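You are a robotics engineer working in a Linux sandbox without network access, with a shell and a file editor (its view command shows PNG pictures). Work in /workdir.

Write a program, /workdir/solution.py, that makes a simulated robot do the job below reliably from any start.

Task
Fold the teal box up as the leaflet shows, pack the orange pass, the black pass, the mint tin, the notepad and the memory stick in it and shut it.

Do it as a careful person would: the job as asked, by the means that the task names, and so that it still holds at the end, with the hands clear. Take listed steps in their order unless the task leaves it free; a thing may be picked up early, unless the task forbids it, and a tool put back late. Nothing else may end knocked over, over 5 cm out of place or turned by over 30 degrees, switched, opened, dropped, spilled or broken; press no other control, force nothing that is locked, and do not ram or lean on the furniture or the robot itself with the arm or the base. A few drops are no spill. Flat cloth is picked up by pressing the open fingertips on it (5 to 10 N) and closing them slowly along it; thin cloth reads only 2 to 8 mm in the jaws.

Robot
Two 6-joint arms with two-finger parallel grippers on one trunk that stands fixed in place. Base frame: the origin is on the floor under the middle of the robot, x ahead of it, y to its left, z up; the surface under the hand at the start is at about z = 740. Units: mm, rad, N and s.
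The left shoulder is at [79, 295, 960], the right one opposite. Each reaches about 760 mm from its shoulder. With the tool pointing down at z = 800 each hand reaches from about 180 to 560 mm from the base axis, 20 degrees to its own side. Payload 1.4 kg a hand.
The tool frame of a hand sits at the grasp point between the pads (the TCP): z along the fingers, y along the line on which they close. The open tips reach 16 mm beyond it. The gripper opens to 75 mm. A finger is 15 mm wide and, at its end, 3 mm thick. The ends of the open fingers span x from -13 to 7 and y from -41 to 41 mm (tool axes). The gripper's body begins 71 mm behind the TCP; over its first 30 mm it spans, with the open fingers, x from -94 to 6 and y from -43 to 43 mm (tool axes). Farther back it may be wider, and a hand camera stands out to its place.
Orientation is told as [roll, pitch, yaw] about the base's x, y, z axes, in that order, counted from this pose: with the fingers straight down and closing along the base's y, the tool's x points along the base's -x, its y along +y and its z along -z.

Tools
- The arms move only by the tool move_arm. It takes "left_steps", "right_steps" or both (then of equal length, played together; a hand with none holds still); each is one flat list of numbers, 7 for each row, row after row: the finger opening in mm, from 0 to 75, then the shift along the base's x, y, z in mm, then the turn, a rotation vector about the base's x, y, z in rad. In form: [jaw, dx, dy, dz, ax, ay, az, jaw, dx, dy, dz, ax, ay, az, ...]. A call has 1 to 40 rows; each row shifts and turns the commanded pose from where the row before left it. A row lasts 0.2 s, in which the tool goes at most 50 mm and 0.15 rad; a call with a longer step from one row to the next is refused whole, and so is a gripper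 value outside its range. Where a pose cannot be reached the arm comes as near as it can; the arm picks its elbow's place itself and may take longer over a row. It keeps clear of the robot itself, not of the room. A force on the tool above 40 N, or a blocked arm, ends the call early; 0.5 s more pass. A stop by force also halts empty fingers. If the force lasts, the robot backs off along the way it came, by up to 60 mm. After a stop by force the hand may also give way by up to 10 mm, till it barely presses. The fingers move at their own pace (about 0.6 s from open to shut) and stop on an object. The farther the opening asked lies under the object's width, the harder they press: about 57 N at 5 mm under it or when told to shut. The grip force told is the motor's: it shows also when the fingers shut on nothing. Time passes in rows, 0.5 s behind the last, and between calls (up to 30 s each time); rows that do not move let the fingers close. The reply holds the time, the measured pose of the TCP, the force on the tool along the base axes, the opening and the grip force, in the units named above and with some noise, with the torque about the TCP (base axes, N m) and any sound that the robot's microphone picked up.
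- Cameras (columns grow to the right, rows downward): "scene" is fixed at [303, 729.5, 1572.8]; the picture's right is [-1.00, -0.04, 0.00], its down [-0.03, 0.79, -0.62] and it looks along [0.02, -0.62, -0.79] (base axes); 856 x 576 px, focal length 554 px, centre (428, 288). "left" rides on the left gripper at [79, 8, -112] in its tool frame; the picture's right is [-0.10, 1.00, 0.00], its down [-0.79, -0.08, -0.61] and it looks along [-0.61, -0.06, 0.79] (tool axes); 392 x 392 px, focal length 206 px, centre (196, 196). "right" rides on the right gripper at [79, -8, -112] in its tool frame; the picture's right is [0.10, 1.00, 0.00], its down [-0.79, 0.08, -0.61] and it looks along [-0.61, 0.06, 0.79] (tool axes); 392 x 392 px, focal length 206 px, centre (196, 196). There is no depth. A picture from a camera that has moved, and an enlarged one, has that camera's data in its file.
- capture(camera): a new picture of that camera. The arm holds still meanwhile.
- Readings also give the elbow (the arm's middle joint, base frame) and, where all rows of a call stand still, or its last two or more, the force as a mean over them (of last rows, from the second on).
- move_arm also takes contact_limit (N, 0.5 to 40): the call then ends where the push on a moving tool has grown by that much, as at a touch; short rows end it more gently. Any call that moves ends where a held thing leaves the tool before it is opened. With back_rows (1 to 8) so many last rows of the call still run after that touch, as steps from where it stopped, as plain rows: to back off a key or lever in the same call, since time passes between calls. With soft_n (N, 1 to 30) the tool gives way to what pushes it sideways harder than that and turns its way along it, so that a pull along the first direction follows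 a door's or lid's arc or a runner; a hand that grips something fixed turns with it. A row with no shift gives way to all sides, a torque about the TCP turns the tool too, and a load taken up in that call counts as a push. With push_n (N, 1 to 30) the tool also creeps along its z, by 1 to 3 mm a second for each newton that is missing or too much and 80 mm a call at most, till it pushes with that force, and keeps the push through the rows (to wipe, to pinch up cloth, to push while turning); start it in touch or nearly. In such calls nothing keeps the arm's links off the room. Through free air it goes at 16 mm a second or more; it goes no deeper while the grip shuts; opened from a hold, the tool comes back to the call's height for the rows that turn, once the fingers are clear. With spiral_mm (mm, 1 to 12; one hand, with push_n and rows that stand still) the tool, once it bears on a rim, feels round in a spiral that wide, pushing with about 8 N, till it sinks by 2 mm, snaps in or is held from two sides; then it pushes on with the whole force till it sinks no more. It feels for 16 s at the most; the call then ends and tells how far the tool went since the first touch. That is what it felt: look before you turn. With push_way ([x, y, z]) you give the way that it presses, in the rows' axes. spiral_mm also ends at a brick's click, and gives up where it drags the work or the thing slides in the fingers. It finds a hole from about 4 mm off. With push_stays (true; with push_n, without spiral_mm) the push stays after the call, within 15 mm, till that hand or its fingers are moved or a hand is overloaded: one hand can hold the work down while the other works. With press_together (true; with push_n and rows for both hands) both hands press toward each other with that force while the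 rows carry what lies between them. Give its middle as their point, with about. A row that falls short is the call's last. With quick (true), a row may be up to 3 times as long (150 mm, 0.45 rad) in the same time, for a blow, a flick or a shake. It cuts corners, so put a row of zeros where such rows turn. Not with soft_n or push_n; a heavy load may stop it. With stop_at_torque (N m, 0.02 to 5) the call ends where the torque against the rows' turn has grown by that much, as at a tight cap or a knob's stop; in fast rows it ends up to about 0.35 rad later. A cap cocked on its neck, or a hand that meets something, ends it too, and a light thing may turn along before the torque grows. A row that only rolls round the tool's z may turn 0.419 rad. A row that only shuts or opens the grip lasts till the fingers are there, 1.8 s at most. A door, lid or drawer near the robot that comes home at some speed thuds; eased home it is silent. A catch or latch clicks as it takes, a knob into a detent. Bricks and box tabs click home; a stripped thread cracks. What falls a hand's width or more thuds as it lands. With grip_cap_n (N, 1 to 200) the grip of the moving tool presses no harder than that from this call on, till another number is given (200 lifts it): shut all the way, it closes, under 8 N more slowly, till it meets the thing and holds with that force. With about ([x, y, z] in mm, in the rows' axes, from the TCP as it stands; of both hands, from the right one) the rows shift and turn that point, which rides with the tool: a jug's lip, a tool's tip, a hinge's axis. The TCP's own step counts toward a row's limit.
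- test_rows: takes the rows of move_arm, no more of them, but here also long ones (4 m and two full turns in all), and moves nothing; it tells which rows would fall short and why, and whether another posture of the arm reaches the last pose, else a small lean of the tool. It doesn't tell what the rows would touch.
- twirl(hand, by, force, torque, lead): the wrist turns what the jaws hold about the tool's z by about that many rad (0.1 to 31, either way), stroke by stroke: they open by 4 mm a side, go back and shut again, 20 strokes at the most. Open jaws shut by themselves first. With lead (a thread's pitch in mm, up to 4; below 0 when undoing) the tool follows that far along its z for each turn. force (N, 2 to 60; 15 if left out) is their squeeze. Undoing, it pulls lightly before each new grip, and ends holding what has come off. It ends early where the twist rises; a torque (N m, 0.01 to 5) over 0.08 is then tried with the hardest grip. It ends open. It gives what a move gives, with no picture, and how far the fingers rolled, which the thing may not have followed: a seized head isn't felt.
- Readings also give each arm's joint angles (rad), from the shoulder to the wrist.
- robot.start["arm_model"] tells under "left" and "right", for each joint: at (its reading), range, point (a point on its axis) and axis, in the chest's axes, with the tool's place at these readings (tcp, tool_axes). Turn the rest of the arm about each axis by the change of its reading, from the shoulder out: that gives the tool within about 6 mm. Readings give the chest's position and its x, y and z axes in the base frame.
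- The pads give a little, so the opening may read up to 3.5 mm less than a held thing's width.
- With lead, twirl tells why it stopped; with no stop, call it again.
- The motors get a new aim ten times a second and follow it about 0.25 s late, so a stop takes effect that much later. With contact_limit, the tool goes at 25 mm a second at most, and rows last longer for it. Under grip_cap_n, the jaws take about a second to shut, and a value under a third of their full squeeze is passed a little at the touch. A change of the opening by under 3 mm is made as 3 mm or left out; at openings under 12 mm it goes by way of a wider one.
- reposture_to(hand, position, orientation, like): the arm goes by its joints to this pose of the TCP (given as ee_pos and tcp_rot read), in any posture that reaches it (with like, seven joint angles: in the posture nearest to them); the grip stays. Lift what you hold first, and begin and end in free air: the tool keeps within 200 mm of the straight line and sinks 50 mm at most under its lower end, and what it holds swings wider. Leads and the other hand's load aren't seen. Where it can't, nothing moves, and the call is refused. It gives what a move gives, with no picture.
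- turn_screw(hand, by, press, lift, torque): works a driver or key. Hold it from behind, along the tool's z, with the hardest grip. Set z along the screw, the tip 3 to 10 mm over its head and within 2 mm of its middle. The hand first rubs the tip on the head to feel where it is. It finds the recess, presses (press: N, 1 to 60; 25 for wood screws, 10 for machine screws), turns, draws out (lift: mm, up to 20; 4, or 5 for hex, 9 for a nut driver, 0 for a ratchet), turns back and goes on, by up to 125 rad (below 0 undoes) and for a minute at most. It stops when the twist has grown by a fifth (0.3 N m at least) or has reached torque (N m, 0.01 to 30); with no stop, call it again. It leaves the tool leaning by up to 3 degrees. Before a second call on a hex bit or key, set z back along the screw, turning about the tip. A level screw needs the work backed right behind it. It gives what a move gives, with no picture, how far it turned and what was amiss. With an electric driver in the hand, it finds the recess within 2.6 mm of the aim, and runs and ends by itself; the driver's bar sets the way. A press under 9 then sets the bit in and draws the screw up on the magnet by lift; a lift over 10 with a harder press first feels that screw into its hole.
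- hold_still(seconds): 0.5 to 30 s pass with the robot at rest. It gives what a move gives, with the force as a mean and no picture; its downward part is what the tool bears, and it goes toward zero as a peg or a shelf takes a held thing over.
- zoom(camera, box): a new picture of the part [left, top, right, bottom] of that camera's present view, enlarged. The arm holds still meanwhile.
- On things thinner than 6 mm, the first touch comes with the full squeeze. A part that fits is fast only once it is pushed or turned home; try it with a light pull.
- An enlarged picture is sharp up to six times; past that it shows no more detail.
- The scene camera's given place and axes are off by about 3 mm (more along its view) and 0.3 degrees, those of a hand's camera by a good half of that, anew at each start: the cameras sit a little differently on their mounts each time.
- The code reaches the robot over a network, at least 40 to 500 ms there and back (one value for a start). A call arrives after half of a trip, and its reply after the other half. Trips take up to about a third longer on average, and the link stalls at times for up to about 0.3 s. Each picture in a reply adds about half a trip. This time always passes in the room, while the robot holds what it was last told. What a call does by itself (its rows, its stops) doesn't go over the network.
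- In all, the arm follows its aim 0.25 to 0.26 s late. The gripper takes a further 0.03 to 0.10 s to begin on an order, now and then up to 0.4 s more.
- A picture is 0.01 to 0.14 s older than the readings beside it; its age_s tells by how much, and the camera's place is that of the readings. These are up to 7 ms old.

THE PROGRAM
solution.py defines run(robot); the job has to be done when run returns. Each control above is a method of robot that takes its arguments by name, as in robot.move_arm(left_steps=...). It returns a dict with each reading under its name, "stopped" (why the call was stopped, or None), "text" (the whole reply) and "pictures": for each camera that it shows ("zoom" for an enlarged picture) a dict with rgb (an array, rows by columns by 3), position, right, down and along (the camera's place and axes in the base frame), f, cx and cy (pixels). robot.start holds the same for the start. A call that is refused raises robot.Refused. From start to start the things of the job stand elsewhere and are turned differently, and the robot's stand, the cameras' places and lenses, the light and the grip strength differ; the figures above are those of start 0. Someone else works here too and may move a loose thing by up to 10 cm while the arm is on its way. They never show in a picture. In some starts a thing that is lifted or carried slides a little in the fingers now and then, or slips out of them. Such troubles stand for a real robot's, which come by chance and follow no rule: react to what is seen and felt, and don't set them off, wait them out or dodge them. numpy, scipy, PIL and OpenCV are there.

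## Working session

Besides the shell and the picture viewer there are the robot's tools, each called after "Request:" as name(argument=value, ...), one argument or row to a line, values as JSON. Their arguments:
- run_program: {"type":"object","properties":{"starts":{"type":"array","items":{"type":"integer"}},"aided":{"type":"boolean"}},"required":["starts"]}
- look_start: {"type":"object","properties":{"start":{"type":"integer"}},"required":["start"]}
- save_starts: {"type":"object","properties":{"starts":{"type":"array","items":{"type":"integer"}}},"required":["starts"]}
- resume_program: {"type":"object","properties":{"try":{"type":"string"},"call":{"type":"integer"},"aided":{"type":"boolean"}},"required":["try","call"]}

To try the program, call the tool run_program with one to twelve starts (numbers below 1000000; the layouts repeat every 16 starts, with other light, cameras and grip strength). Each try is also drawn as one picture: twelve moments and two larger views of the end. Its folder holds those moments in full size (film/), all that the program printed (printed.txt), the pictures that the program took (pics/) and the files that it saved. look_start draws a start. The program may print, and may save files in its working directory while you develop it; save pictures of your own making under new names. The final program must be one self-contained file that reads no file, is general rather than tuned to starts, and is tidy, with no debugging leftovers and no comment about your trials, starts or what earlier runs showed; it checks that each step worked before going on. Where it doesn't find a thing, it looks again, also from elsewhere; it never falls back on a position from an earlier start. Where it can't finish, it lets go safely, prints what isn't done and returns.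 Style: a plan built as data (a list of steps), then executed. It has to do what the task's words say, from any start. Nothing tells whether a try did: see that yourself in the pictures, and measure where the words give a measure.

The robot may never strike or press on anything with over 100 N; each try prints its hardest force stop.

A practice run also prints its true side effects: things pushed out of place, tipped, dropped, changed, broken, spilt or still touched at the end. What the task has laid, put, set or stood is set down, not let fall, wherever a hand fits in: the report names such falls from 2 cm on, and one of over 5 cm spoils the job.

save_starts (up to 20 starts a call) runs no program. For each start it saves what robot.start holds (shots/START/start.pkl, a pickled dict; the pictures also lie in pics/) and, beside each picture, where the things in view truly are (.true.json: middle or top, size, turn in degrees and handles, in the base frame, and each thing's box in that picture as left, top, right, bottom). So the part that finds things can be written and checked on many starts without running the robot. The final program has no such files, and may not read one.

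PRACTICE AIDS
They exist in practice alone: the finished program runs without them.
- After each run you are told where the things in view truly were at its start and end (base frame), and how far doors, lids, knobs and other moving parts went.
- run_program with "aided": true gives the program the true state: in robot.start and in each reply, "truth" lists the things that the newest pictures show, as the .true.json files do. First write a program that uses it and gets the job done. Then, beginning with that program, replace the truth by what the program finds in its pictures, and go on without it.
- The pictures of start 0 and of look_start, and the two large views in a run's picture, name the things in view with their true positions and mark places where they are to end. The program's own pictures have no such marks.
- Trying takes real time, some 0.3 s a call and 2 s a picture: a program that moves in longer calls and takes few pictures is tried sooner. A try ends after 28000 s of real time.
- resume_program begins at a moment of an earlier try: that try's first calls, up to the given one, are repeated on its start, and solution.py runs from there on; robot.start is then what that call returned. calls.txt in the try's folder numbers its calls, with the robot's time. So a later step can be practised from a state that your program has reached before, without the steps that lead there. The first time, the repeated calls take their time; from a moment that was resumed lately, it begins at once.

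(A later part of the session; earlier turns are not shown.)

```bash
cd /workdir/dev; cat geo.py arms.py box.py
```

```text
import copy
import itertools
import re
from dataclasses import dataclass
from typing import NamedTuple

import numpy as np
import cv2
from numpy.lib.stride_tricks import sliding_window_view
from scipy.optimize import least_squares
from scipy.spatial.distance import cdist
from scipy.spatial.transform import Rotation

HANDS = ("left", "right")
TABLE = 740.0
CARD = 3.0
DOWN = np.diag([-1.0, 1.0, -1.0])
TIP = np.array([0, 0, 16.0])
UP = np.array([0, 0, 1.0])
FREE = np.zeros(3)


# ---------------------------------------------------------------- geometry

def vec(*a):
    return np.array(a, float)


def unit(a):
    return np.asarray(a, float) / np.maximum(np.linalg.norm(a, axis=-1, keepdims=True), 1e-9)


def dot(a, b):
    return (a * b).sum(-1)


def grid(*values):
    return list(itertools.product(*values))


def score_of(option):
    return option[0]


def rot(v):
    return cv2.Rodrigues(np.asarray(v, float).reshape(3, 1))[0]


def rotvec(r):
    return Rotation.from_matrix(r).as_rotvec()


def pose(p=(0, 0, 0), r=None):
    t = np.eye(4)
    t[:3, 3] = p
    if r is not None:
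        t[:3, :3] = r
    return t


def inv(t):
    return pose(-t[:3, :3].T @ t[:3, 3], t[:3, :3].T)


def put(t, p):
    return np.asarray(p, float) @ t[:3, :3].T + t[:3, 3]


def turn(point, axis, angle):
    r = rot(np.asarray(axis, float) * angle)
    return pose(point - r @ np.asarray(point, float), r)


def flat_pose(x, y, yaw):
    return pose((x, y, TABLE), rot((0, 0, yaw)))


def yaw_of(t):
    return np.arctan2(t[1, 0], t[0, 0])


def wrap(a):
    return (a + np.pi) % (2 * np.pi) - np.pi


def gap(a, b):
    """The shift and the turn that lead from pose a to pose b."""
    return np.r_[b[:3, 3] - a[:3, 3], rotvec(b[:3, :3] @ a[:3, :3].T)]


def distance(a, b, radius=150):
    """How far apart two poses are, for a thing of some radius."""
    return np.linalg.norm(gap(a, b) * (1, 1, 1, radius, radius, radius))


def moved(t, d):
    return pose(t[:3, 3] + d[:3], rot(d[3:]) @ t[:3, :3])


def reading(reply, hand):
    r = Rotation.from_euler("xyz", reply[hand + "_tcp_rot"]).as_matrix()
    return pose(reply[hand + "_ee_pos"], r @ DOWN)


class Chain:
    """The six joints of one arm."""

    USED = [0, 1, 3, 4, 5, 6]

    def __init__(self, model):
        self.at = np.array(model["at"])[self.USED]
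        self.range = np.array(model["range"])[self.USED]
        self.points = np.array(model["point"])[self.USED] + (0, 0, 960)
        self.axes = np.array([unit(model["axis"][j]) for j in self.USED])
        u, _, vt = np.linalg.svd(np.array(model["tool_axes"]).T)
        self.tool = pose(np.array(model["tcp"]) + (0, 0, 960), u @ vt)
        self.twists = [(turn(p, a, np.pi / 2) - turn(p, a, -np.pi / 2)) / 2 for p, a in zip(self.points, self.axes)]

    def forward(self, q):
        """The tool's pose, and each joint's point and axis."""
        t, points, axes = np.eye(4), [], []
        for p, a, twist, d in zip(self.points, self.axes, self.twists, np.moveaxis(q - self.at, -1, 0)[..., None, None]):
            t = t + t @ (np.sin(d) * twist + (1 - np.cos(d)) * (twist @ twist))
            points.append(t[..., :3, :3] @ p + t[..., :3, 3])
            axes.append(t[..., :3, :3] @ a)
        return t @ self.tool, np.stack(points, -2), np.stack(axes, -2)

    def solve(self, goal, q):
        """The joint angles for a pose, found from q on, and the miss in mm."""
        q = np.array(q, float)
        for _ in range(40):
            t, points, axes = self.forward(q)
            miss = gap(t, goal) * (1, 1, 1, 200, 200, 200)
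            if np.linalg.norm(miss) < 0.05:
                break
            jac = np.c_[np.cross(axes, t[:3, 3] - points), 200 * axes].T
            step = np.linalg.solve(jac.T @ jac + 25 * np.eye(6), jac.T @ miss)
            q = np.clip(q + step / max(1, np.abs(step).max() / 0.4), *self.range.T)
        return q, np.linalg.norm(miss)


# ---------------------------------------------------------------- pictures

class View:
    """A picture with the pose and the lens of its camera."""

    def __init__(self, picture):
        rgb = np.asarray(picture["rgb"])[..., :3].astype(np.float32)
        some = rgb[::4, ::4].reshape(-1, 3) + 1
        white = np.average(some, 0, some.min(1) ** 3 * (some.min(1) > 0.6 * some.max(1)) * (some.max(1) < 250) + 1e-3)
        self.rgb = rgb * (180 / white).astype(np.float32)
        u, _, vt = np.linalg.svd(np.c_[picture["right"], picture["down"], picture["along"]])
        self.pose = pose(picture["position"], u @ vt)
        self.f = picture["f"]
        self.centre = vec(picture["cx"], picture["cy"]) - 0.5
        r, g, b = cv2.split(self.rgb)
        self.tint = (g + b) / 2 - r
        r, g, b = cv2.split(cv2.GaussianBlur(self.rgb, (0, 0), 0.8))
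        self.teal = ((np.minimum(g, b) - r > 0.25 * g + 3) & (b > 0.8 * g) & (b < 1.35 * g)).astype(np.float32)
        self.red, self.warmth = r, r / (g + b + 12)
        self.hidden = np.zeros(r.shape, np.float32)

    def project(self, points, camera=None):
        p = put(inv(self.pose if camera is None else camera), points)
        return self.centre + self.f * p[..., :2] / np.maximum(p[..., 2:], 1.0)

    def inside(self, px, margin=1):
        h, w = self.tint.shape
        return (px > margin).all(-1) & (px[..., 0] < w - 1 - margin) & (px[..., 1] < h - 1 - margin)


def sample(image, px):
    px = np.clip(px, -10, 3000).astype(np.float32)
    shape = px.shape[:-1]
    if not px.size:
        return np.zeros(shape + image.shape[2:])
    px = px.reshape(-1, shape[-1] if len(shape) > 1 else 1, 2)
    out = cv2.remap(image.astype(np.float32, copy=False), px[..., 0], px[..., 1], cv2.INTER_LINEAR)
    return out.reshape(shape + image.shape[2:])

# ---------------------------------------------------------------- arms

class Arm:
    """One arm: what it was told, what it reads, and how it truly stands for a reading."""

    MASSES = (1.2, 0.9, 0.45, 0.4, 0.6)
    STIFFNESS = vec(80, 80, 80, 15, 15, 15)
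    FRICTION = np.radians([0.17, 0.42, 0.42, 0.27, 0.25, 0.28])
    SAG = np.radians([0, 0.07, 0.04, 0.43, 0.7, 0.05])
    PLAY_LOADED = np.radians([0, 0, 0, 0.12, 0.06, 0.06])
    PLAY_MOVED = np.radians([-0.12, -0.02, -0.02, -0.01, -0.05, -0.04])
    # joint zeros, shift and lean of the shoulder, shift and turn of the camera, more sag in joints 2 to 4
    USUAL = np.r_[np.zeros(10), -0.017, np.zeros(10)]
    SPREAD = np.r_[0.012, 0.015, 0.015, 0.05, 0.035, 0.04, 14, 9, 2.5, 0.003, 0.006, 0.004,
                   1.2, 1.5, 2.0, 0.002, 0.002, 0.002, 0.0004, 0.001, 0.002]

    def __init__(self, hand, start):
        self.hand = hand
        self.side = 1 if hand == "left" else -1
        self.chain = Chain(start["arm_model"][hand])
        self.errors = self.USUAL.copy()
        self.q = self.chain.at
        self.way = np.zeros(6)
        self.note(start)
        self.told, self.jaw = self.read, 75.0
        self.push, self.contact, self.aim = FREE, TIP, None
        self.goal = self.now()
        self.trim = np.zeros(6)

    def note(self, reply):
        q = np.array(reply[self.hand + "_joint angles"])[Chain.USED]
        self.way = np.where(np.abs(q - self.q) > 0.006, np.sign(q - self.q), self.way)
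        self.q, self.read = q, reading(reply, self.hand)
        self.width, self.squeeze = reply[self.hand + "_grip_width"], reply[self.hand + "_grip_force"]

    def load(self, q):
        """The torque of the arm's own weight on each joint."""
        t, p, axes = self.chain.forward(q)
        centres = np.array([*(p[1:4] + p[2:5]) / 2, p[5], put(t, (-40, 0, -90))])
        weights = np.outer(self.MASSES, (0, 0, -0.0098))
        return np.r_[0, [axes[j] @ np.cross(centres[j - 1:] - p[j], weights[j - 1:]).sum(0) for j in range(1, 6)]]

    def effort(self, q, push):
        """The torque that each joint needs for a push of the fingertips."""
        t, p, axes = self.chain.forward(q)
        return dot(np.cross(axes, (t[..., :3, :3] @ self.contact + t[..., :3, 3])[..., None, :] - p), push[..., None, :]) / 1000

    def bent(self, q, load, way, errors):
        """The tool's true pose at these joint readings."""
        q = q + errors[:6] + (self.SAG + np.r_[0, errors[18:21], 0, 0]) * load
        q = q + self.PLAY_LOADED * np.tanh(load / 0.05) + self.PLAY_MOVED * way
        foot = self.chain.points[0]
        return pose(foot + errors[6:9], rot(errors[9:12])) @ pose(-foot) @ self.chain.forward(q)[0]

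    def stance(self):
        """All that is needed to tell the present true pose under any errors."""
        return self.q, self.load(self.q) - self.effort(self.q, self.push), self.way, inv(self.chain.forward(self.q)[0]) @ self.read

    def now(self):
        q, load, way, rest = self.stance()
        return self.bent(q, load, way, self.errors) @ rest

    def camera(self, stance, mount, errors):
        q, load, way, rest = stance
        return self.bent(q, load, way, errors) @ rest @ pose(errors[12:15], rot(errors[15:18])) @ mount

    def order(self, goal, push, aim):
        """The pose to command for a true pose and a push. An aim is the joint angles meant and the way they last went."""
        q, way = aim
        told = self.chain.forward(q)[0]
        for _ in range(3):
            told = moved(told, gap(self.bent(q, self.load(q) - self.effort(q, push), way, self.errors), goal))
            q, miss = self.chain.solve(told, q)
            if miss > 10:
                break
        way = np.clip(way + (q - aim[0]) / 0.002, -1, 1)
        if miss < 1:
            told = self.chain.forward(q + self.effort(q, push) / self.STIFFNESS + self.FRICTION * way)[0]
        return told, (q, way)

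    def state(self):
        return self.told, self.goal, self.push, self.jaw

    def plan(self, points):
        """The states after each row of a move through these points."""
        states = [self.state()]
        self.aim = self.aim or (self.q, self.way)
        for point in points:
            _, last, before, jaw = states[-1]
            self.contact = point.contact if point.push.any() else self.contact
            jaw = jaw if point.jaw is None else float(np.clip(point.jaw, 0, 75))
            steps = between(last, point.pose, point.pace, 0.14, np.linalg.norm(point.push - before) / min(point.pace / 2, 4))
            for k, goal in enumerate(steps):
                push = before + (point.push - before) * (k + 1) / len(steps)
                order, self.aim = self.order(moved(goal, self.trim), push, self.aim)
                states += [(step, goal, push, jaw) for step in between(states[-1][0], order, 48, 0.148)]
        return states[1:]


def between(a, b, mm, rad, least=1):
    """Evenly spaced poses after a, up to b."""
    d = gap(a, b)
    n = int(max(1, np.ceil(least), np.ceil(np.linalg.norm(d[:3]) / mm), np.ceil(np.linalg.norm(d[3:]) / rad)))
    return [moved(a, d * (k + 1) / n) for k in range(n)]


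class Point(NamedTuple):
    """A pose of a hand, its push there, its pace toward it (mm a row), the box then, the way that matters, the jaws,
    and the point of the tool that pushes."""
    pose: np.ndarray
    push: np.ndarray = FREE
    pace: float = 15.0
    box: object = None
    way: np.ndarray = FREE
    jaw: float = None
    contact: np.ndarray = TIP

    def placed(self, move):
        return self._replace(pose=move @ self.pose, push=move[:3, :3] @ self.push, way=move[:3, :3] @ self.way)

    def clear(self, shift, pace=15.0):
        return self._replace(pose=pose(shift) @ self.pose, push=FREE, pace=pace)

    def hover(self, height=72.0):
        return self.clear(UP * max(TABLE + height - put(self.pose, TIP)[2], 10), 25.0)

    def landing(self):
        return [self.clear(9 * UP), self.clear(FREE, 3), self]

    def lifting(self):
        return [self.clear(FREE, 8), self.clear(9 * UP)]


class Body:
    """Moves both arms through true poses and takes pictures."""

    def __init__(self, robot):
        self.robot = robot
        self.arm = {hand: Arm(hand, robot.start) for hand in HANDS}
        self.reply = robot.start
        self.heard = ""
        self.scene = np.eye(4)

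    def move(self, paths, **options):
        """Takes each hand through its list of points. Returns why it was stopped, or None."""
        plans = {hand: self.arm[hand].plan(path) for hand, path in paths.items()}
        while any(plans.values()):
            count = min(max(map(len, plans.values())), 40)
            chunks = {hand: ([self.arm[hand].state()] + plan)[:count + 1] for hand, plan in plans.items()}
            chunks = {hand: (chunk + chunk[-1:] * count)[:count + 1] for hand, chunk in chunks.items()}
            before = {hand: [arm.state()] * (count + 1) for hand, arm in self.arm.items()}
            self.take(self.robot.move_arm(**options, **{
                hand + "_steps": [round(float(x), 5) for a, b in zip(chunk, chunk[1:]) for x in (b[3], *gap(a[0], b[0]))]
                for hand, chunk in chunks.items()}))
            stopped, text = self.reply["stopped"], self.reply["text"]
            row = re.search(r"row (\d+)", stopped or "")
            row = int(row[1]) if row else count
            for hand, chunk in (before | chunks).items():
                short = re.search(hand + r" hand out of reach.*?row (\d+)", text)
                arm = self.arm[hand]
                arm.told, arm.goal, arm.push, arm.jaw = chunk[min(int(short[1]) - 1 if short else row, row, count)]
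            if stopped and "left the tool" in stopped:
                say("LEFT", row, count)
                for hand, arm in self.arm.items():
                    wanted = arm.state()
                    self.anchor(hand)
                    plans[hand] = [(step, *wanted[1:]) for step in between(arm.told, wanted[0], 10, 0.1)] + plans.get(hand, [])[row:]
            elif stopped or "out of reach" in text:
                say("STOP", stopped, [l[:5]+l[l.find("can:")+4:] for l in text.split("\n") if "out of reach" in l])
                for arm in self.arm.values() if stopped else ():
                    arm.told, arm.goal, arm.trim, arm.push, arm.aim = arm.read, arm.now(), np.zeros(6), FREE, None
                return stopped or "out of reach"
            else:
                plans = {hand: plan[count:] for hand, plan in plans.items()}
        return None

    def take(self, reply):
        self.reply = reply
        self.heard += " ".join(line for line in reply["text"].split("\n") if "sound" in line or "heard" in line)
        for arm in self.arm.values():
            arm.note(reply)

    def wait(self, seconds):
        self.take(self.robot.hold_still(seconds=seconds))

    def anchor(self, hand):
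        """Makes sure of the commanded pose, by giving it outright."""
        arm = self.arm[hand]
        told = arm.read
        self.take(self.robot.reposture_to(hand=hand, position=told[:3, 3].tolist(), like=self.reply[hand + "_joint angles"],
                                          orientation=Rotation.from_matrix(told[:3, :3] @ DOWN).as_euler("xyz").tolist()))
        arm.told, arm.goal, arm.push, arm.aim = told, arm.now(), FREE, None

    def look(self, camera, box=None):
        """A picture with its camera's true pose."""
        reply = self.robot.capture(camera=camera) if box is None else self.robot.zoom(camera=camera, box=box)
        view = View(reply["pictures"][camera if box is None else "zoom"])
        if camera == "scene":
            view.pose = self.scene @ view.pose
        else:
            arm = self.arm[camera]
            view.stance, view.mount = arm.stance(), inv(arm.read) @ view.pose
            view.pose = arm.camera(view.stance, view.mount, arm.errors)
        return view


def tool(yaw, lean=0.0, toward=0.0):
    """The tool turned by yaw from straight down, its fingers then swung by lean toward a compass direction (degrees)."""
    yaw, lean, toward = np.radians([yaw, lean, toward])
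    return rot(lean * vec(np.sin(toward), -np.cos(toward), 0)) @ rot((0, 0, yaw)) @ DOWN


def at(point, r, tip=(0, 0, 16)):
    """The tool's pose that puts a point of the tool at a point of the room."""
    return pose(np.asarray(point, float) - r @ np.asarray(tip, float), r)

# ---------------------------------------------------------------- the box

def _mirrored(half):
    return half + [(x, -y) for x, y in half[::-1]]


_SIDE = _mirrored([(0, 88.3), (52.5, 88.3)])
_EAR = [(0, 23.8), (59.4, 23.8), (59.4, -14), (39.2, -23.8), (0, -23.8)]
_WING = [(0, 80), (10, 77.7), (19.5, 71.7), (27, 62.7), (36, 47.2), (44.2, 32.2), (44.2, -61.5), (0, -78.5)]
_flip = lambda outline: [(x, -y) for x, y in outline[::-1]]
# Each panel: its parent, the middle of its crease and its heading in the parent's axes, and its outline in its own
# axes (x away from the crease, z toward the inside of the box).
PANELS = {
    "floor": (None, (0, 0), 0, _mirrored([(-106.6, 91.6), (106.6, 91.6)])),
    "left side": ("floor", (-106.6, 0), 180, _SIDE),
    "right side": ("floor", (106.6, 0), 0, _SIDE),
    "left front ear": ("left side", (26.7, 88.3), 90, _EAR),
    "right front ear": ("right side", (26.7, -88.3), -90, _flip(_EAR)),
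    "left back ear": ("left side", (26.7, -88.3), -90, _flip(_EAR)),
    "right back ear": ("right side", (26.7, 88.3), 90, _EAR),
    "front wall": ("floor", (0, -91.6), -90, _mirrored([(0, 108), (53.4, 108)])),
    "wall top": ("front wall", (53.4, 0), 0, _mirrored([(0, 103.5), (6.7, 103.5)])),
    "inner wall": ("wall top", (6.7, 0), 0, _mirrored([(0, 103.5), (50.3, 100.3)])),
    "back wall": ("floor", (0, 91.7), 90, _mirrored([(0, 108), (52.8, 108)])),
    "lid": ("back wall", (52.8, 0), 0, _mirrored([(0, 102), (173.2, 102)])),
    "left lid wing": ("lid", (86.7, 102), 90, _WING),
    "right lid wing": ("lid", (86.7, -102), -90, _flip(_WING)),
    "lid flap": ("lid", (173.2, 0), 0, _mirrored([(0, 97.3), (43.8, 85.2)])),
}
NAMES = list(PANELS)
BOUNDS = np.array([[[*np.min(p[3], 0), -CARD / 2], [*np.max(p[3], 0), CARD / 2]] for p in PANELS.values()])
LENGTH = dict(zip(NAMES, BOUNDS[:, 1, 0]))
CORNERS = np.array([np.resize([(x, y, z) for x, y in panel[3] for z in (-1, 1)], (16, 3)) for panel in PANELS.values()])
HOME = flat_pose(0, 0, 0)
FRONT = ("front wall", "wall top", "inner wall")
LATCHED = dict.fromkeys(("front wall", "left side", "right side", "left front ear", "right front ear"), 89.5) | {"wall top": 80, "inner wall": 100}


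class Box:
    """Where the box stands, and how far each crease is folded (degrees)."""

    def __init__(self, frame, angles=None):
        self.frame = frame
        self.angles = dict.fromkeys(NAMES, 0.0) | (angles or {})
        self.creases, self.poses = {}, {}
        for name, (parent, (x, y), heading, _) in PANELS.items():
            base = self.poses[parent] if parent else frame @ pose((0, 0, CARD / 2))
            self.creases[name] = base @ pose((x, y, 0), rot((0, 0, np.radians(heading))))
            self.poses[name] = self.creases[name] @ pose(r=rot((0, -np.radians(self.angles[name]), 0)))
        self.stack = np.array(list(self.poses.values()))
        self.known = {}

    def folded(self, angles):
        angles = self.angles | angles
        key = tuple(angles.values())
            self.known[key] = Box(self.frame, angles)

    @property
    def latched(self):
        return self.angles["wall top"] + self.angles["inner wall"] > 175

    def local(self, points):
        """Each point in each panel's axes."""
        r = self.stack[:, :3, :3]
        return (points @ np.hstack(r)).reshape(*points.shape[:-1], -1, 3) - np.einsum("pj,pjk->pk", self.stack[:, :3, 3], r)

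    def corners(self):
        return CORNERS @ np.swapaxes(self.stack[:, :3, :3], 1, 2) + self.stack[:, None, :3, 3]

    def distances(self, points):
        """From each point to each panel."""
        beyond = np.maximum(np.abs(self.local(points) - BOUNDS.mean(1)) - np.ptp(BOUNDS, axis=1) / 2, 0)
        return np.sqrt(np.einsum("...k,...k", beyond, beyond))


def rest_after(peak):
    """The angle to which a crease springs back."""
    return np.interp(peak, (14, 130, 150, 170), (0, 69.5, 84, 92))


def moment(box, name, angle):
    """What it takes (N mm) to hold a crease at an angle."""
    low, high = BOUNDS[NAMES.index(name), :, 1]
    return 0.023 * (high - low) * (angle - max(box.angles[name], rest_after(angle)))


def sprung(box, loaded):
    """The box after a load is gone."""
    return box.folded({name: max(box.angles[name], rest_after(angle)) for name, angle in loaded.angles.items()})
```

```bash
cd /workdir/dev; cat room.py moves.py ways.py
```

```text
# ---------------------------------------------------------------- keeping clear

SIZES = {"orange pass": (64, 94, 15), "black pass": (64, 94, 15), "mint tin": (61, 47, 19), "notepad": (51, 38, 18),
         "memory stick": (70, 30, 18), "leaflet": (6, 440, 320)}
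FINGER_BALLS = np.array([(x, z, r) for z, r, xs in ((13, 2.5, (-3, 3)), (3, 3, (-11, -4, 3)), (-10, 5, (-23, -10, 2)),
                         (-25, 8, (-36, -18, 0)), (-42, 11, (-55, -30, -4)), (-55, 14, (-88, -62, -35, -7))) for x in xs])
HAND_BALLS = np.array([(x, y, -74, 17) for x in (-81, -43, -5) for y in (-52, -18, 18, 52)]
                      + [(-44.5, 0, z, 32) for z in (-105, -140, -175)] + [(-85, 0, -100, 14)]
                      + [(x, 0, -125, 9) for x in (0, 25, 50)] + [(84, 0, -122, 24)])
FINGERS = 2 * len(FINGER_BALLS)
BALLS = np.array([(x, side * r, z) for side in (1, -1) for x, z, r in FINGER_BALLS] + list(HAND_BALLS[:, :3]))
OPENING = np.outer(np.sign(BALLS[:, 1]) * (np.arange(len(BALLS)) < FINGERS), (0, 0.5, 0))
RADII = np.r_[FINGER_BALLS[:, 2], FINGER_BALLS[:, 2], HAND_BALLS[:, 3], 38, 42, [36] * 5, 48]
AMPLE = np.where(RADII < 10, 6.0, 14.0)
OUTERMOST = FINGERS + np.array([0, 3, 8, 11, 12, 14, 19, 20, 21])
# The closed fingers' edges: x and half thickness at each z of the tool.
_Z = np.arange(16, -56, -2.0)
FINGER_EDGES = np.array([(x, side * np.interp(-z, (-16, 0, 15, 40, 55), (3, 6, 12, 22, 30)), z) for z in _Z for side in (-1, 1)
                         for x in (6.5, -np.interp(-z, (-16, 0, 20, 40, 55), (6, 18, 38, 60, 100)))])


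def posture(arm, poses):
    """For true poses: the joint angles, how far they lie inside their ranges, and the elbow, wrist joint and wrist."""
    r = poses[..., :3, :3]
    wrist = poses[..., :3, 3] - r @ vec(44.1, 0, 166.3)
    d = wrist - vec(60, 300 * arm.side, 960) - arm.errors[6:9]
    bearing = np.arctan2(d[..., 1], d[..., 0])
    out = np.stack([np.cos(bearing), np.sin(bearing), 0 * bearing], -1)
    across = (np.cross((0, 0, 1), out)[..., None, :] @ r)[..., 0, :]
    pitch = np.arctan2((out * r[..., 2]).sum(-1), r[..., 2, 2]) % (2 * np.pi)
    x, z = np.hypot(d[..., 0], d[..., 1]) - 20 - 74 * np.sin(pitch), d[..., 2] - 74 * np.cos(pitch)
    fold = (x ** 2 + z ** 2 - 264 ** 2 - 252.2 ** 2) / (2 * 264 * 252.2)
    bend = np.arccos(np.clip(fold, -1, 1))
    upper = np.arctan2(x, z) - np.arctan2(252.2 * np.sin(bend), 264 + 252.2 * np.cos(bend))
    q = np.stack([-arm.side * bearing, upper, bend + 0.24, pitch - upper - bend - 0.24,
                  np.pi / 2 + arm.side * np.arcsin(across[..., 2]), -arm.side * np.arctan2(across[..., 0], across[..., 1])], -1)
    low, high = arm.chain.range.T
    inside = np.minimum(q - arm.errors[:6] - low, high - q + arm.errors[:6]).min(-1)
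    inside = np.minimum(inside, np.where(fold < 1, bend - 0.45, 0.55 - fold))
    along = lambda angle: out * np.sin(angle)[..., None] + vec(0, 0, 1) * np.cos(angle)[..., None]
    joint = wrist - 74 * along(pitch)
    return q, inside, (joint - 252.2 * along(upper + bend), joint, wrist, along(pitch + np.pi / 2))


def hand_balls(poses, jaws):
    """The middles of balls that fill the hand."""
    local = BALLS + np.asarray(jaws, float)[..., None, None] * OPENING
    return poses[..., None, :3, 3] + local @ np.swapaxes(poses[..., :3, :3], -1, -2)


def balls(arm, poses, jaws):
    """The same for the hand and the forearm, and how far the joints lie inside their ranges."""
    _, inside, (elbow, joint, wrist, normal) = posture(arm, poses)
    links = [wrist - 45 * normal] + [joint + (elbow - joint) * k / 6 for k in range(7)]
    return np.concatenate([hand_balls(poses, jaws), np.stack(links, -2)], -2), inside


def ordered(arm, poses, pushes, jaws):
    """The balls where the controller takes the hand to be: it sees the command, which lies beyond a pushing hand."""
    q = posture(arm, poses)[0] - arm.errors[:6]
    return balls(arm, arm.chain.forward(q + arm.effort(q, pushes) / Arm.STIFFNESS)[0], jaws)


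def apart(a, b, some=slice(None)):
    """For each pose of one hand's balls and each of the other's, the least gap between them."""
    radii = RADII[some]
    gaps = cdist(a[..., some, :].reshape(-1, 3), b[..., some, :].reshape(-1, 3))
    gaps = gaps.reshape(len(gaps) // len(radii), len(radii), -1, len(radii))
    return ((gaps - radii[:, None, None]).min(1) - radii).min(-1)


def off_stand(centres):
    """The gaps between a hand's balls and the robot's stand."""
    x, z = np.maximum(centres[..., 0] - 140, 0), np.maximum(centres[..., 2] - 880, 0)
    return np.sqrt(x * x + z * z) - 18 - RADII[:centres.shape[-2]]


def off_block(points, frame, size):
    """The distances of points from a block that stands on a frame."""
    beyond = np.maximum(np.abs(put(inv(frame), points) - (0, 0, size[2] / 2)) - np.divide(size, 2), 0)
    return np.sqrt(dot(beyond, beyond))


def blocks(name):
    """The sizes of blocks that make up a thing."""
    return [(58, 94, 11.5), (68, 21, 17)] if "pass" in name else [SIZES[name]]


def footprint(name, frame):
    """Points all over a thing's underside."""
    return put(frame, np.array(grid(*[np.linspace(-0.5, 0.5, int(size / 25) + 2) for size in SIZES[name][:2]], [0])) * SIZES[name])


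def box_room(centres, box, touched=()):
    """The room that the box leaves a hand: 1 is ample, below 0 they touch. Touched names what its fingers are meant to meet."""
    count = centres.shape[-2]
    gaps = box.distances(centres) - RADII[:count, None]
    gaps[..., :len(BALLS) if "palm" in touched else FINGERS, [name in touched for name in NAMES]] = np.inf
    return (gaps.min(-1) / AMPLE[:count]).min(-1)


class Room:
    """The box, the other things, those laid in it, and the least x and the span of y at which there is sure to be table."""

    def __init__(self, box):
        self.box = box
        self.edge, self.span = 0.0, (0.0, 0.0)
        self.things, self.laid = {}, set()

    def in_the_way(self, boxes):
        """The loose things that the box would come near in any of these states."""
        return [name for name, frame in self.things.items() if name != "leaflet" and frame[2, 3] == TABLE
                and min(box.distances(footprint(name, frame)).min() for box in boxes) < 14]

    def score(self, centres, inside, touched=()):
        """The room that all but the box leaves a hand."""
        x, y, z = np.moveaxis(centres, -1, 0)
        shoulder = np.sqrt((x - 60) ** 2 + (np.abs(y) - 300) ** 2 + np.maximum(np.abs(z - 950) - 50, 0) ** 2) - 55
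        gaps = np.where(RADII < 6 * bool(touched), 99, z - TABLE)
        for name in self.things.keys() - set(touched):
            near = x > 480 if name == "leaflet" else z < TABLE + 65
            gaps[near] = np.minimum(gaps[near], off_block(centres[near], self.things[name], SIZES[name]))
        room = np.minimum(np.minimum(off_stand(centres) / 25, (shoulder - RADII) / 45), (gaps - RADII) / AMPLE)
        return np.minimum(room.min(-1), inside / 0.3)


# ---------------------------------------------------------------- choosing and making moves

PARK = {"left": pose((260, 470, 990), tool(0)), "right": pose((260, -470, 990), tool(0))}
OTHER = dict(zip(HANDS, HANDS[::-1]))
# back, aside and up
DETOURS = [(0, 0, 0), (0, 0, 50), (40, 0, 100), (0, 90, 40), (40, 90, 110), (60, 0, 170), (50, 180, 90), (80, 120, 190)]


class Trouble(Exception):
    """A step can't go on as planned."""


class Stroke:
    """One way for a hand to do something, as named lists of points. How tells it from the others of its kind."""

    def __init__(self, jaw, touched, dislike, how, **parts):
        self.jaw, self.touched, self.dislike, self.how, self.parts = jaw, touched, dislike, how, parts
        self.points = sum(parts.values(), [])

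    def placed(self, hand, move):
        """The stroke as one hand makes it, moved from where it was planned."""
        stroke = copy.copy(self)
        vars(stroke).update({part: [point.placed(move) for point in points] for part, points in self.parts.items()}, hand=hand, move=move)
        return stroke


class Ways:
    """The strokes of one kind for which the box leaves room."""

    def __init__(self, strokes, hands=HANDS):
        points = [point for stroke in strokes for point in stroke.points]
        poses, pushes = np.array([point.pose for point in points]), np.array([point.push for point in points])
        jaws = np.array([point.jaw or stroke.jaw for stroke in strokes for point in stroke.points])
        room, kinds = np.zeros(len(points)), {}
        for k, kind in enumerate((point.box, tuple(stroke.touched)) for stroke in strokes for point in stroke.points):
            kinds.setdefault(kind, []).append(k)
        for kind, numbers in kinds.items():
            for some in np.array_split(numbers, len(numbers) // 100 + 1):
                room[some] = box_room(hand_balls(poses[some], jaws[some]), *kind)
        room = room.reshape(len(strokes), -1).min(1)
        dislikes = np.array([stroke.dislike for stroke in strokes]) - 0.6 * np.minimum(room, 1)
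        self.hands, self.touched = hands, list(strokes[0].touched)
        self.strokes = list(itertools.compress(strokes, room > 0))
        self.poses, self.pushes, self.jaws = (a.reshape(len(strokes), -1, *a.shape[1:])[room > 0] for a in (poses, pushes, jaws))
        self.dislikes = (dislikes - dislikes.min())[room > 0]


class Hands:
    """Picks among ways to do a thing the one with the most room, and takes the hands there."""

    def __init__(self, body, room):
        self.body, self.room, self.arm = body, room, body.arm

    def borne(self, poses, pushes):
        """The room between fingers that press down and the table's edge."""
        return np.where(pushes[..., 2] < -7, poses[..., 0, :3] @ TIP + poses[..., 0, 3] - self.room.edge, np.inf) / 15

    def hope(self, ways, move):
        """About what the best score may be at the most."""
        some = slice(None, None, len(ways.strokes) // 150 + 1)
        poses = move @ ways.poses[some, 1::max(ways.poses.shape[1] // 5, 1)]
        room = np.min([off_stand(hand_balls(poses, 0)).min((1, 2)) / 25, self.borne(move @ ways.poses[some], ways.pushes[some]).min(1)], 0, initial=1)
        reach = np.max([posture(self.arm[hand], poses)[1].min(1) / 0.3 for hand in ways.hands], 0)
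        return (np.minimum(room, reach) - ways.dislikes[some]).max(initial=-1)

    def rate(self, hand, ways, move, ignored):
        """The strokes that leave a hand room, the best first: their numbers, that room, their true and their ordered balls."""
        arm, poses = self.arm[hand], move @ ways.poses
        k = np.flatnonzero(posture(arm, poses)[1].min(1) > 0)
        poses, pushes = poses[k], ways.pushes[k] @ move[:3, :3].T
        centres, inside = balls(arm, poses, ways.jaws[k])
        told, told_inside = ordered(arm, poses, pushes, ways.jaws[k])
        room = np.min([self.room.score(centres, inside, ways.touched + ignored), told_inside / 0.1,
                       off_stand(told).min(-1) / 12, self.borne(poses, pushes)], (0, 2), initial=1)
        order = [i for i in np.argsort(ways.dislikes[k] - room, kind="stable") if room[i] > 0]
        return k[order], room[order], centres[order], told[order]

    def best(self, works, holds, move, ignored=()):
        """The score of the best stroke, or pair of strokes for the two hands, and the strokes."""
        best = (-1.0, [])
        for hand in works.hands:
            rated = list(zip(*self.rate(hand, works, move, list(ignored))))[:24]
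            if holds and rated:
                numbers, rooms, others, others_told = self.rate(OTHER[hand], holds, move, list(ignored))
            for k, room, centres, told in rated:
                if room - works.dislikes[k] <= best[0]:
                    break
                if not holds:
                    best = (room - works.dislikes[k], [(works.strokes[k], hand)])
                    continue
                if not len(numbers):
                    break
                dislikes = works.dislikes[k] + holds.dislikes[numbers]
                hopes = np.min([rooms, apart(told[1::2], others_told[:, -1], OUTERMOST).min(0) / 20 - 1], 0, initial=room) - dislikes
                for j in np.argsort(-hopes, kind="stable")[:12]:
                    if hopes[j] <= best[0]:
                        break
                    between_them = min(apart(centres, others[j, -1]).min() / 40, apart(told, others_told[j, -1]).min() / 20 - 1,
                                       apart(told[0], others_told[j, 0]).min() / 15 - 1)
                    score = min(hopes[j], between_them - dislikes[j])
                    if between_them > 0 and score > best[0]:
                        best = (score, [(works.strokes[k], hand), (holds.strokes[numbers[j]], OTHER[hand])])
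        return best[0], [stroke.placed(hand, move) for stroke, hand in best[1]]

    def route(self, hand, start, goal, jaw, other, load=None, ignored=()):
        """The score of the best way from one pose to another, past the other hand's balls, and the way. A load is points of the tool."""
        arm, room = self.arm[hand], self.room
        ends = posture(arm, np.array([start, goal]))[0]
        count = int(max(np.abs(ends[1] - ends[0]).max() / 0.12, np.linalg.norm(gap(start, goal)[:3]) / 30)) + 1
        t = np.linspace(0, 1, count + 1)
        line = pose(arm.errors[6:9]) @ arm.chain.forward(ends[0] + t[:, None] * (ends[1] - ends[0]))[0]
        line[0], line[-1] = start, goal
        best = (-np.inf, None)
        for k, (back, aside, up) in enumerate(DETOURS):
            path = line.copy()
            path[:, :3, 3] += np.minimum(1.3 * np.sin(np.pi * t), 1)[:, None] * vec(-back, aside * arm.side, up)
            centres, inside = balls(arm, path, jaw)
            scores = [room.score(centres, inside, ignored), box_room(centres, room.box), apart(centres, other)[:, 0] / 25 - 0.8]
            if load is not None:
                scores.append([room.box.distances(put(step, load)).min() / 15 - 0.6 for step in path])
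            scores = np.min(scores, 0, initial=1)
            best = max(best, (scores.min() - 0.03 * k, list(path[1:])), key=score_of)
            if scores.min() > min(scores[0], scores[-1]) - 0.1:
                break
        return best

    def arrive(self, goals, jaws=None):
        """Takes the hands to these poses, one after the other, by way of their resting places where that is safer."""
        jaws = {hand: arm.jaw for hand, arm in self.arm.items()} | (jaws or {})
        direct = [(hand, goal) for hand, goal in goals.items()
                  if distance(self.arm[hand].goal, goal) > 2 or jaws[hand] != self.arm[hand].jaw]
        plans = [direct, direct[::-1]] + [[(hand, PARK[hand])] + order for order in (direct, direct[::-1]) for hand, _ in direct]
        best = (-np.inf, None)
        for plan in plans:
            where, legs = {hand: arm.goal for hand, arm in self.arm.items()}, []
            for hand, goal in plan:
                other = OTHER[hand]
                blocking = balls(self.arm[other], where[other], max(jaws[other], self.arm[other].jaw))[0]
                legs.append((*self.route(hand, where[hand], goal, max(jaws[hand], self.arm[hand].jaw), blocking), hand))
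                where[hand] = goal
            best = max(best, (min((leg[0] for leg in legs), default=1) - 0.05 * len(legs), legs), key=score_of)
            if best[0] > 0.5:
                break
        if best[0] < 0.2: say("route", round(best[0], 2))  # DEV
        for _, path, hand in best[1]:
            self.relax(hand, [Point(step, pace=48, jaw=jaws[hand]) for step in path], grip_cap_n=200)

    def together(self, paths, **options):
        stopped = self.body.move(paths, **options)
        if stopped:
            raise Trouble(f"an arm was stopped ({stopped})")

    def follow(self, hand, points, **options):
        self.together({hand: points}, **options)

    def relax(self, hand, points, **options):
        self.arm[hand].trim = np.zeros(6)
        self.follow(hand, points, **options)

    def lag(self, hand):
        arm = self.arm[hand]
        return put(arm.goal, TIP) - put(arm.now(), TIP)

    def trace(self, hand, point, within=np.inf):
        """Goes to a point, and makes up for what the fingertips fell short along its way."""
        for _ in range(5):
            self.follow(hand, [point])
            short = self.lag(hand) @ point.way
            if np.isfinite(within) and short < within:
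                break
            self.arm[hand].trim[:3] += point.way * np.clip(0.8 * short, -5, 8)
            if short < within:
                break
        return short

    def retreat(self):
        """Takes the pushes off, lets go and lifts both hands clear."""
        for hand, arm in sorted(self.arm.items(), key=lambda item: -item[1].push[2]):
            arm.trim = np.zeros(6)
            still = Point(arm.goal, jaw=min(arm.width + 12, 75) if arm.width > 1 else arm.jaw)
            self.body.move({hand: [still] * 4})
            self.body.move({hand: [still.hover(110)]})
        for hand in HANDS:
            self.body.anchor(hand)


# ---------------------------------------------------------------- ways to work on the box

PALM = vec(-98, 0, -62)
NUDGE = 3.0


def leaning(crease, yaw, out, along):
    """The tool turned by yaw in a level crease's axes, its fingers swung outward and along the crease (degrees)."""
    return crease[:3, :3] @ rot((0, -np.radians(out), 0)) @ rot((np.radians(along), 0, 0)) @ tool(yaw)


def standing(point, r):
    """The pose in which the closed fingers stand on a point."""
    return at(point + UP * (16 * r[2, 2] - (FINGER_EDGES @ r[2]).min()), r)


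def tiptoe(point, r):
    """The pose in which the lowest edge of the closed fingers stands on a point."""
    heights = FINGER_EDGES @ r[2]
    return at(point, r, np.average(FINGER_EDGES, 0, np.exp(2 * (heights.min() - heights))))


def touching(box, name, r, tip, way):
    """The pose in which the closed fingers, slid back along way from the place tip, just touch a panel."""
    edges = FINGER_EDGES @ r.T
    origin = tip - r[:, 2] * 16
    origin[2] = tip[2] - edges[:, 2].min()
    panel = inv(box.poses[name])
    d = panel[:3, :3] @ way
    t = (BOUNDS[NAMES.index(name)][:, None] - put(panel, origin + edges)) / np.where(np.abs(d) < 1e-6, 1e-6, d)
    enter, leave = t.min(0).max(1), t.max(0).min(1)
    return pose(origin + way * (leave[enter < leave].max() if (enter < leave).any() else 0), r)


def presses(panel, spots, boxes, force, drag=0.0):
    """Ways to press the closed fingers on spots of a flat panel while the box goes through some states."""
    strokes = []
    for yaw, lean in grid(range(0, 360, 45), [(0, 0)] + grid((18, 34), range(0, 360, 45))):
        upright = standing(CARD * UP, tool(yaw, *lean))
        for spot in spots:
            poses = [box.frame @ pose((*spot, 0)) @ upright for box in boxes]
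            ways = [FREE] + [unit(b[:3, 3] - a[:3, 3]) for a, b in zip(poses, poses[1:])]
            points = [Point(p, drag * way - force * UP, 8, box) for p, way, box in zip(poses, ways, boxes)]
            strokes.append(Stroke(0, [panel], lean[0] / 400, (*spot, yaw, *lean), come=[points[0].hover()], press=points))
    return Ways(strokes)


def floor_holds(before, after, force=14, spots=grid((-72, -25, 25, 72), (-55, 0, 55))):
    return presses("floor", spots, [before, after], force)


def wall_holds(box, name):
    """Ways to hold a side between the jaws."""
    strokes = []
    for how in grid((-90, 90), (-32, -16, 0, 16, 32), (-70, -50, 50, 70)):
        yaw, tilt, along = how
        grip = Point(at(put(box.poses[name], (26, along, 0)), leaning(box.creases[name], yaw, box.angles[name] - 90, tilt)), -6 * UP, 10, box)
        strokes.append(Stroke(26, [name], abs(tilt) / 400, how, come=[grip.hover(80)], press=[grip]))
    return Ways(strokes)


class Straddle:
    """Open fingers over a short panel: one stands on its parent, back from the crease, the other moves the panel."""

    def __init__(self, box, name, yaw, lean, along):
        self.box, self.name, self.yaw, self.lean, self.along = box, name, yaw, lean, along
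        self.names = FRONT[1:] if name == "wall top" else (name,)
        self.length = sum(LENGTH[name] for name in self.names)
        self.angle = max(sum(box.angles[name] for name in self.names), 0)
        self.span = self.length * np.cos(np.radians(self.angle))

    def point(self, back, swing, width, angle=None, press=21.0, thrust=0.0, squeeze=0.0, rock=0.0):
        crease = self.box.creases[self.name]
        r = leaning(crease, self.yaw, swing, self.lean + rock)
        heel = vec(-np.clip(20 * r[2, 0] * np.cos(np.radians(swing)), -6, 6), -np.sign(r[:, 1] @ crease[:3, 0]) * (width / 2 + 3), 16)
        state = self.box if angle is None else self.box.folded(dict.fromkeys(self.names, angle / len(self.names)))
        return Point(at(put(crease, (-back - 3, self.along, CARD / 2)), r, heel), -press * UP - thrust * crease[:3, 0], 8,
                     state, -crease[:3, 0], width - squeeze, heel)

    def land(self, back, width):
        return self.point(back, -1, width).landing()

    def meet(self, back, width):
        """Sets the outer fingertip on the table and draws it up against the panel's edge."""
        near, far = (self.point(back + more, -6, width, press=3, thrust=thrust) for more, thrust in ((-9, 0), (NUDGE, 2)))
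        raised = pose(UP * ((width + 6) * np.sin(np.radians(6)) - CARD))
        near, far = (point.placed(raised)._replace(contact=point.contact * (1, -1, 1), pace=4) for point in (near, far))
        return near.landing() + [far]

    def pry(self, back, width, press=24):
        """Lifts the panel by the grip of one pad on its edge."""
        return [self.point(back, swing, width, self.angle + swing + 6, press, thrust=3, squeeze=9) for swing in (0, 3, 7, 12, 17, 22, 27)]

    def rocking(self, back, width):
        """Lets the gripped edge walk up the pad."""
        return [self.point(back, -1, width, thrust=2, squeeze=10, rock=rock) for rock in (4, 8, 8, 0, -8, -8, 0, 8, 8, 0, -8, -8, 0, 0)]

    def over(self, back, angle):
        """The point at which the moving finger has pushed the panel past upright to an angle."""
        a = np.radians(angle)
        arc = np.degrees(np.arctan2(0.65 * back * np.sin(a) - CARD * np.cos(a), back + 0.65 * back * np.cos(a)))
        swing = min(angle - 90, 30, arc if angle > 130 else 90)
        width = (CARD / 2 * (1 + np.cos(a)) + back * np.sin(a)) / np.sin(a - np.radians(swing))
        return self.point(back, swing, width, angle, squeeze=2)

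    def release(self, back, swing, width, jaw):
        opening = [self.point(back, swing, w, press=16) for w in np.linspace(width, jaw, int(max(jaw - width, 0)) // 9 + 2)[1:]]
        return opening + opening[-1:] + opening[-1].lifting()


def pushing(box, name, peak, r, spot, count=8):
    """The points at which the closed fingers push a panel round, at a spot of it."""
    points = []
    for angle in np.r_[np.linspace(box.angles[name], peak - 8, count), peak]:
        state = box.folded({name: angle})
        way = state.poses[name][:3, 2]
        force = moment(box, name, angle) / spot[0] + ("side" in name) * np.interp(angle, (135, 150), (0, 11))
        points.append(Point(touching(state, name, r, put(state.poses[name], (*spot, 0)), -way), force * way, 6, state, way))
    return points


def lid_point(box, r, along, back, lid, down):
    """The point at which the closed fingers hold the lid in a state, their tips some way under its end."""
    state = box.folded({"back wall": back, "lid": lid})
    plate = state.poses["lid"]
    normal = plate[:3, 2]
    if back + lid < 90:
        tip, way = put(plate, (LENGTH["lid"], along, 0)) - down * UP, state.frame[:3, 1]
    else:
        tip, way = put(plate, (LENGTH["lid"] - down, along, 0)), -normal
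    return Point(touching(state, "lid", r, tip, way), normal, 10, state, normal)


def grips(name):
    """Ways to take a thing: the tool's pose in the thing's axes, the width between the jaws, and a dislike."""
    length, breadth, _ = SIZES[name]
    # the jaws' yaw, where the fingertips go, the width, a dislike
    if "pass" in name:
        holds = [(0, (0, 0, 10), 21, 0), (90, (0, -24, 2.5), 58, 0.2)]
    elif "stick" in name:
        holds = [(0, (x, 0, 7), breadth, 0) for x in (-16, 16)]
    else:
        holds = [(0, (0, 0, 5), breadth, 0), (90, (0, 0, 5), length, 0.1)]
    options = []
    for (yaw, spot, width, dislike), flip, lean, tilt in grid(holds, (0, 180), range(-48, 49, 12), (0, -12, 12)):
        if tilt == 0 or abs(lean) > 30:
            r = rot((0, 0, np.radians(yaw + flip))) @ rot((np.radians(tilt), 0, 0)) @ tool(0, lean)
            options.append((standing(spot + UP * abs(r[2, 1]) * width / 3, r), width, dislike + abs(lean) / 150 + abs(tilt) / 50))
    return options


def carries(box, name, start, goals, neighbours=(), hands=HANDS):
    """Ways to carry a thing from its frame to one of some others, each of them with a dislike."""
    strokes = []
    for (grip, width, dislike), (goal, worse) in grid(grips(name), goals):
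        take, lay = (Point(frame @ grip, -2 * UP, 5, box) for frame in (start, goal))
        over = [point.hover(85 if frame[2, 3] > TABLE else 52) for point, frame in ((take, start), (lay, goal))]
        fingers = hand_balls(lay.pose, width + 7)[:FINGERS]
        room = min([6] + [(off_block(fingers, frame, size) - RADII[:FINGERS]).min() for other, frame in neighbours for size in blocks(other)])
        strokes.append(Stroke(width + 7, [name, "floor"], dislike + worse - room / 40, (width, goal), come=over[:1], take=[take], over=over[1:], lay=[lay]))
    return Ways(strokes, hands)


def drags(box, name, frame, heading):
    """Ways to draw a far thing nearer, against a heading, with the closed fingers on its top."""
    strokes = []
    for how in grid(range(0, 360, 90), (30, 40, 50, 60), (0, -30, 30)):
        yaw, lean, aside = how
        top = Point(tiptoe(put(frame, (0, 0, 18)), tool(heading + yaw, lean, heading)), -6 * UP, 6, box)
        way = -rot(np.radians(heading + aside) * UP)[:, 0]
        end = top.clear(80 * way, 6)._replace(push=top.push + 3 * way)
        if box.distances(footprint(name, pose(80 * way) @ frame)).min() > 12:
            strokes.append(Stroke(0, [name], lean / 300 + abs(aside) / 300, how, come=[top.hover()], press=[top, end]))
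    return Ways(strokes, [nearer(frame[:3, 3])]) if strokes else None
```

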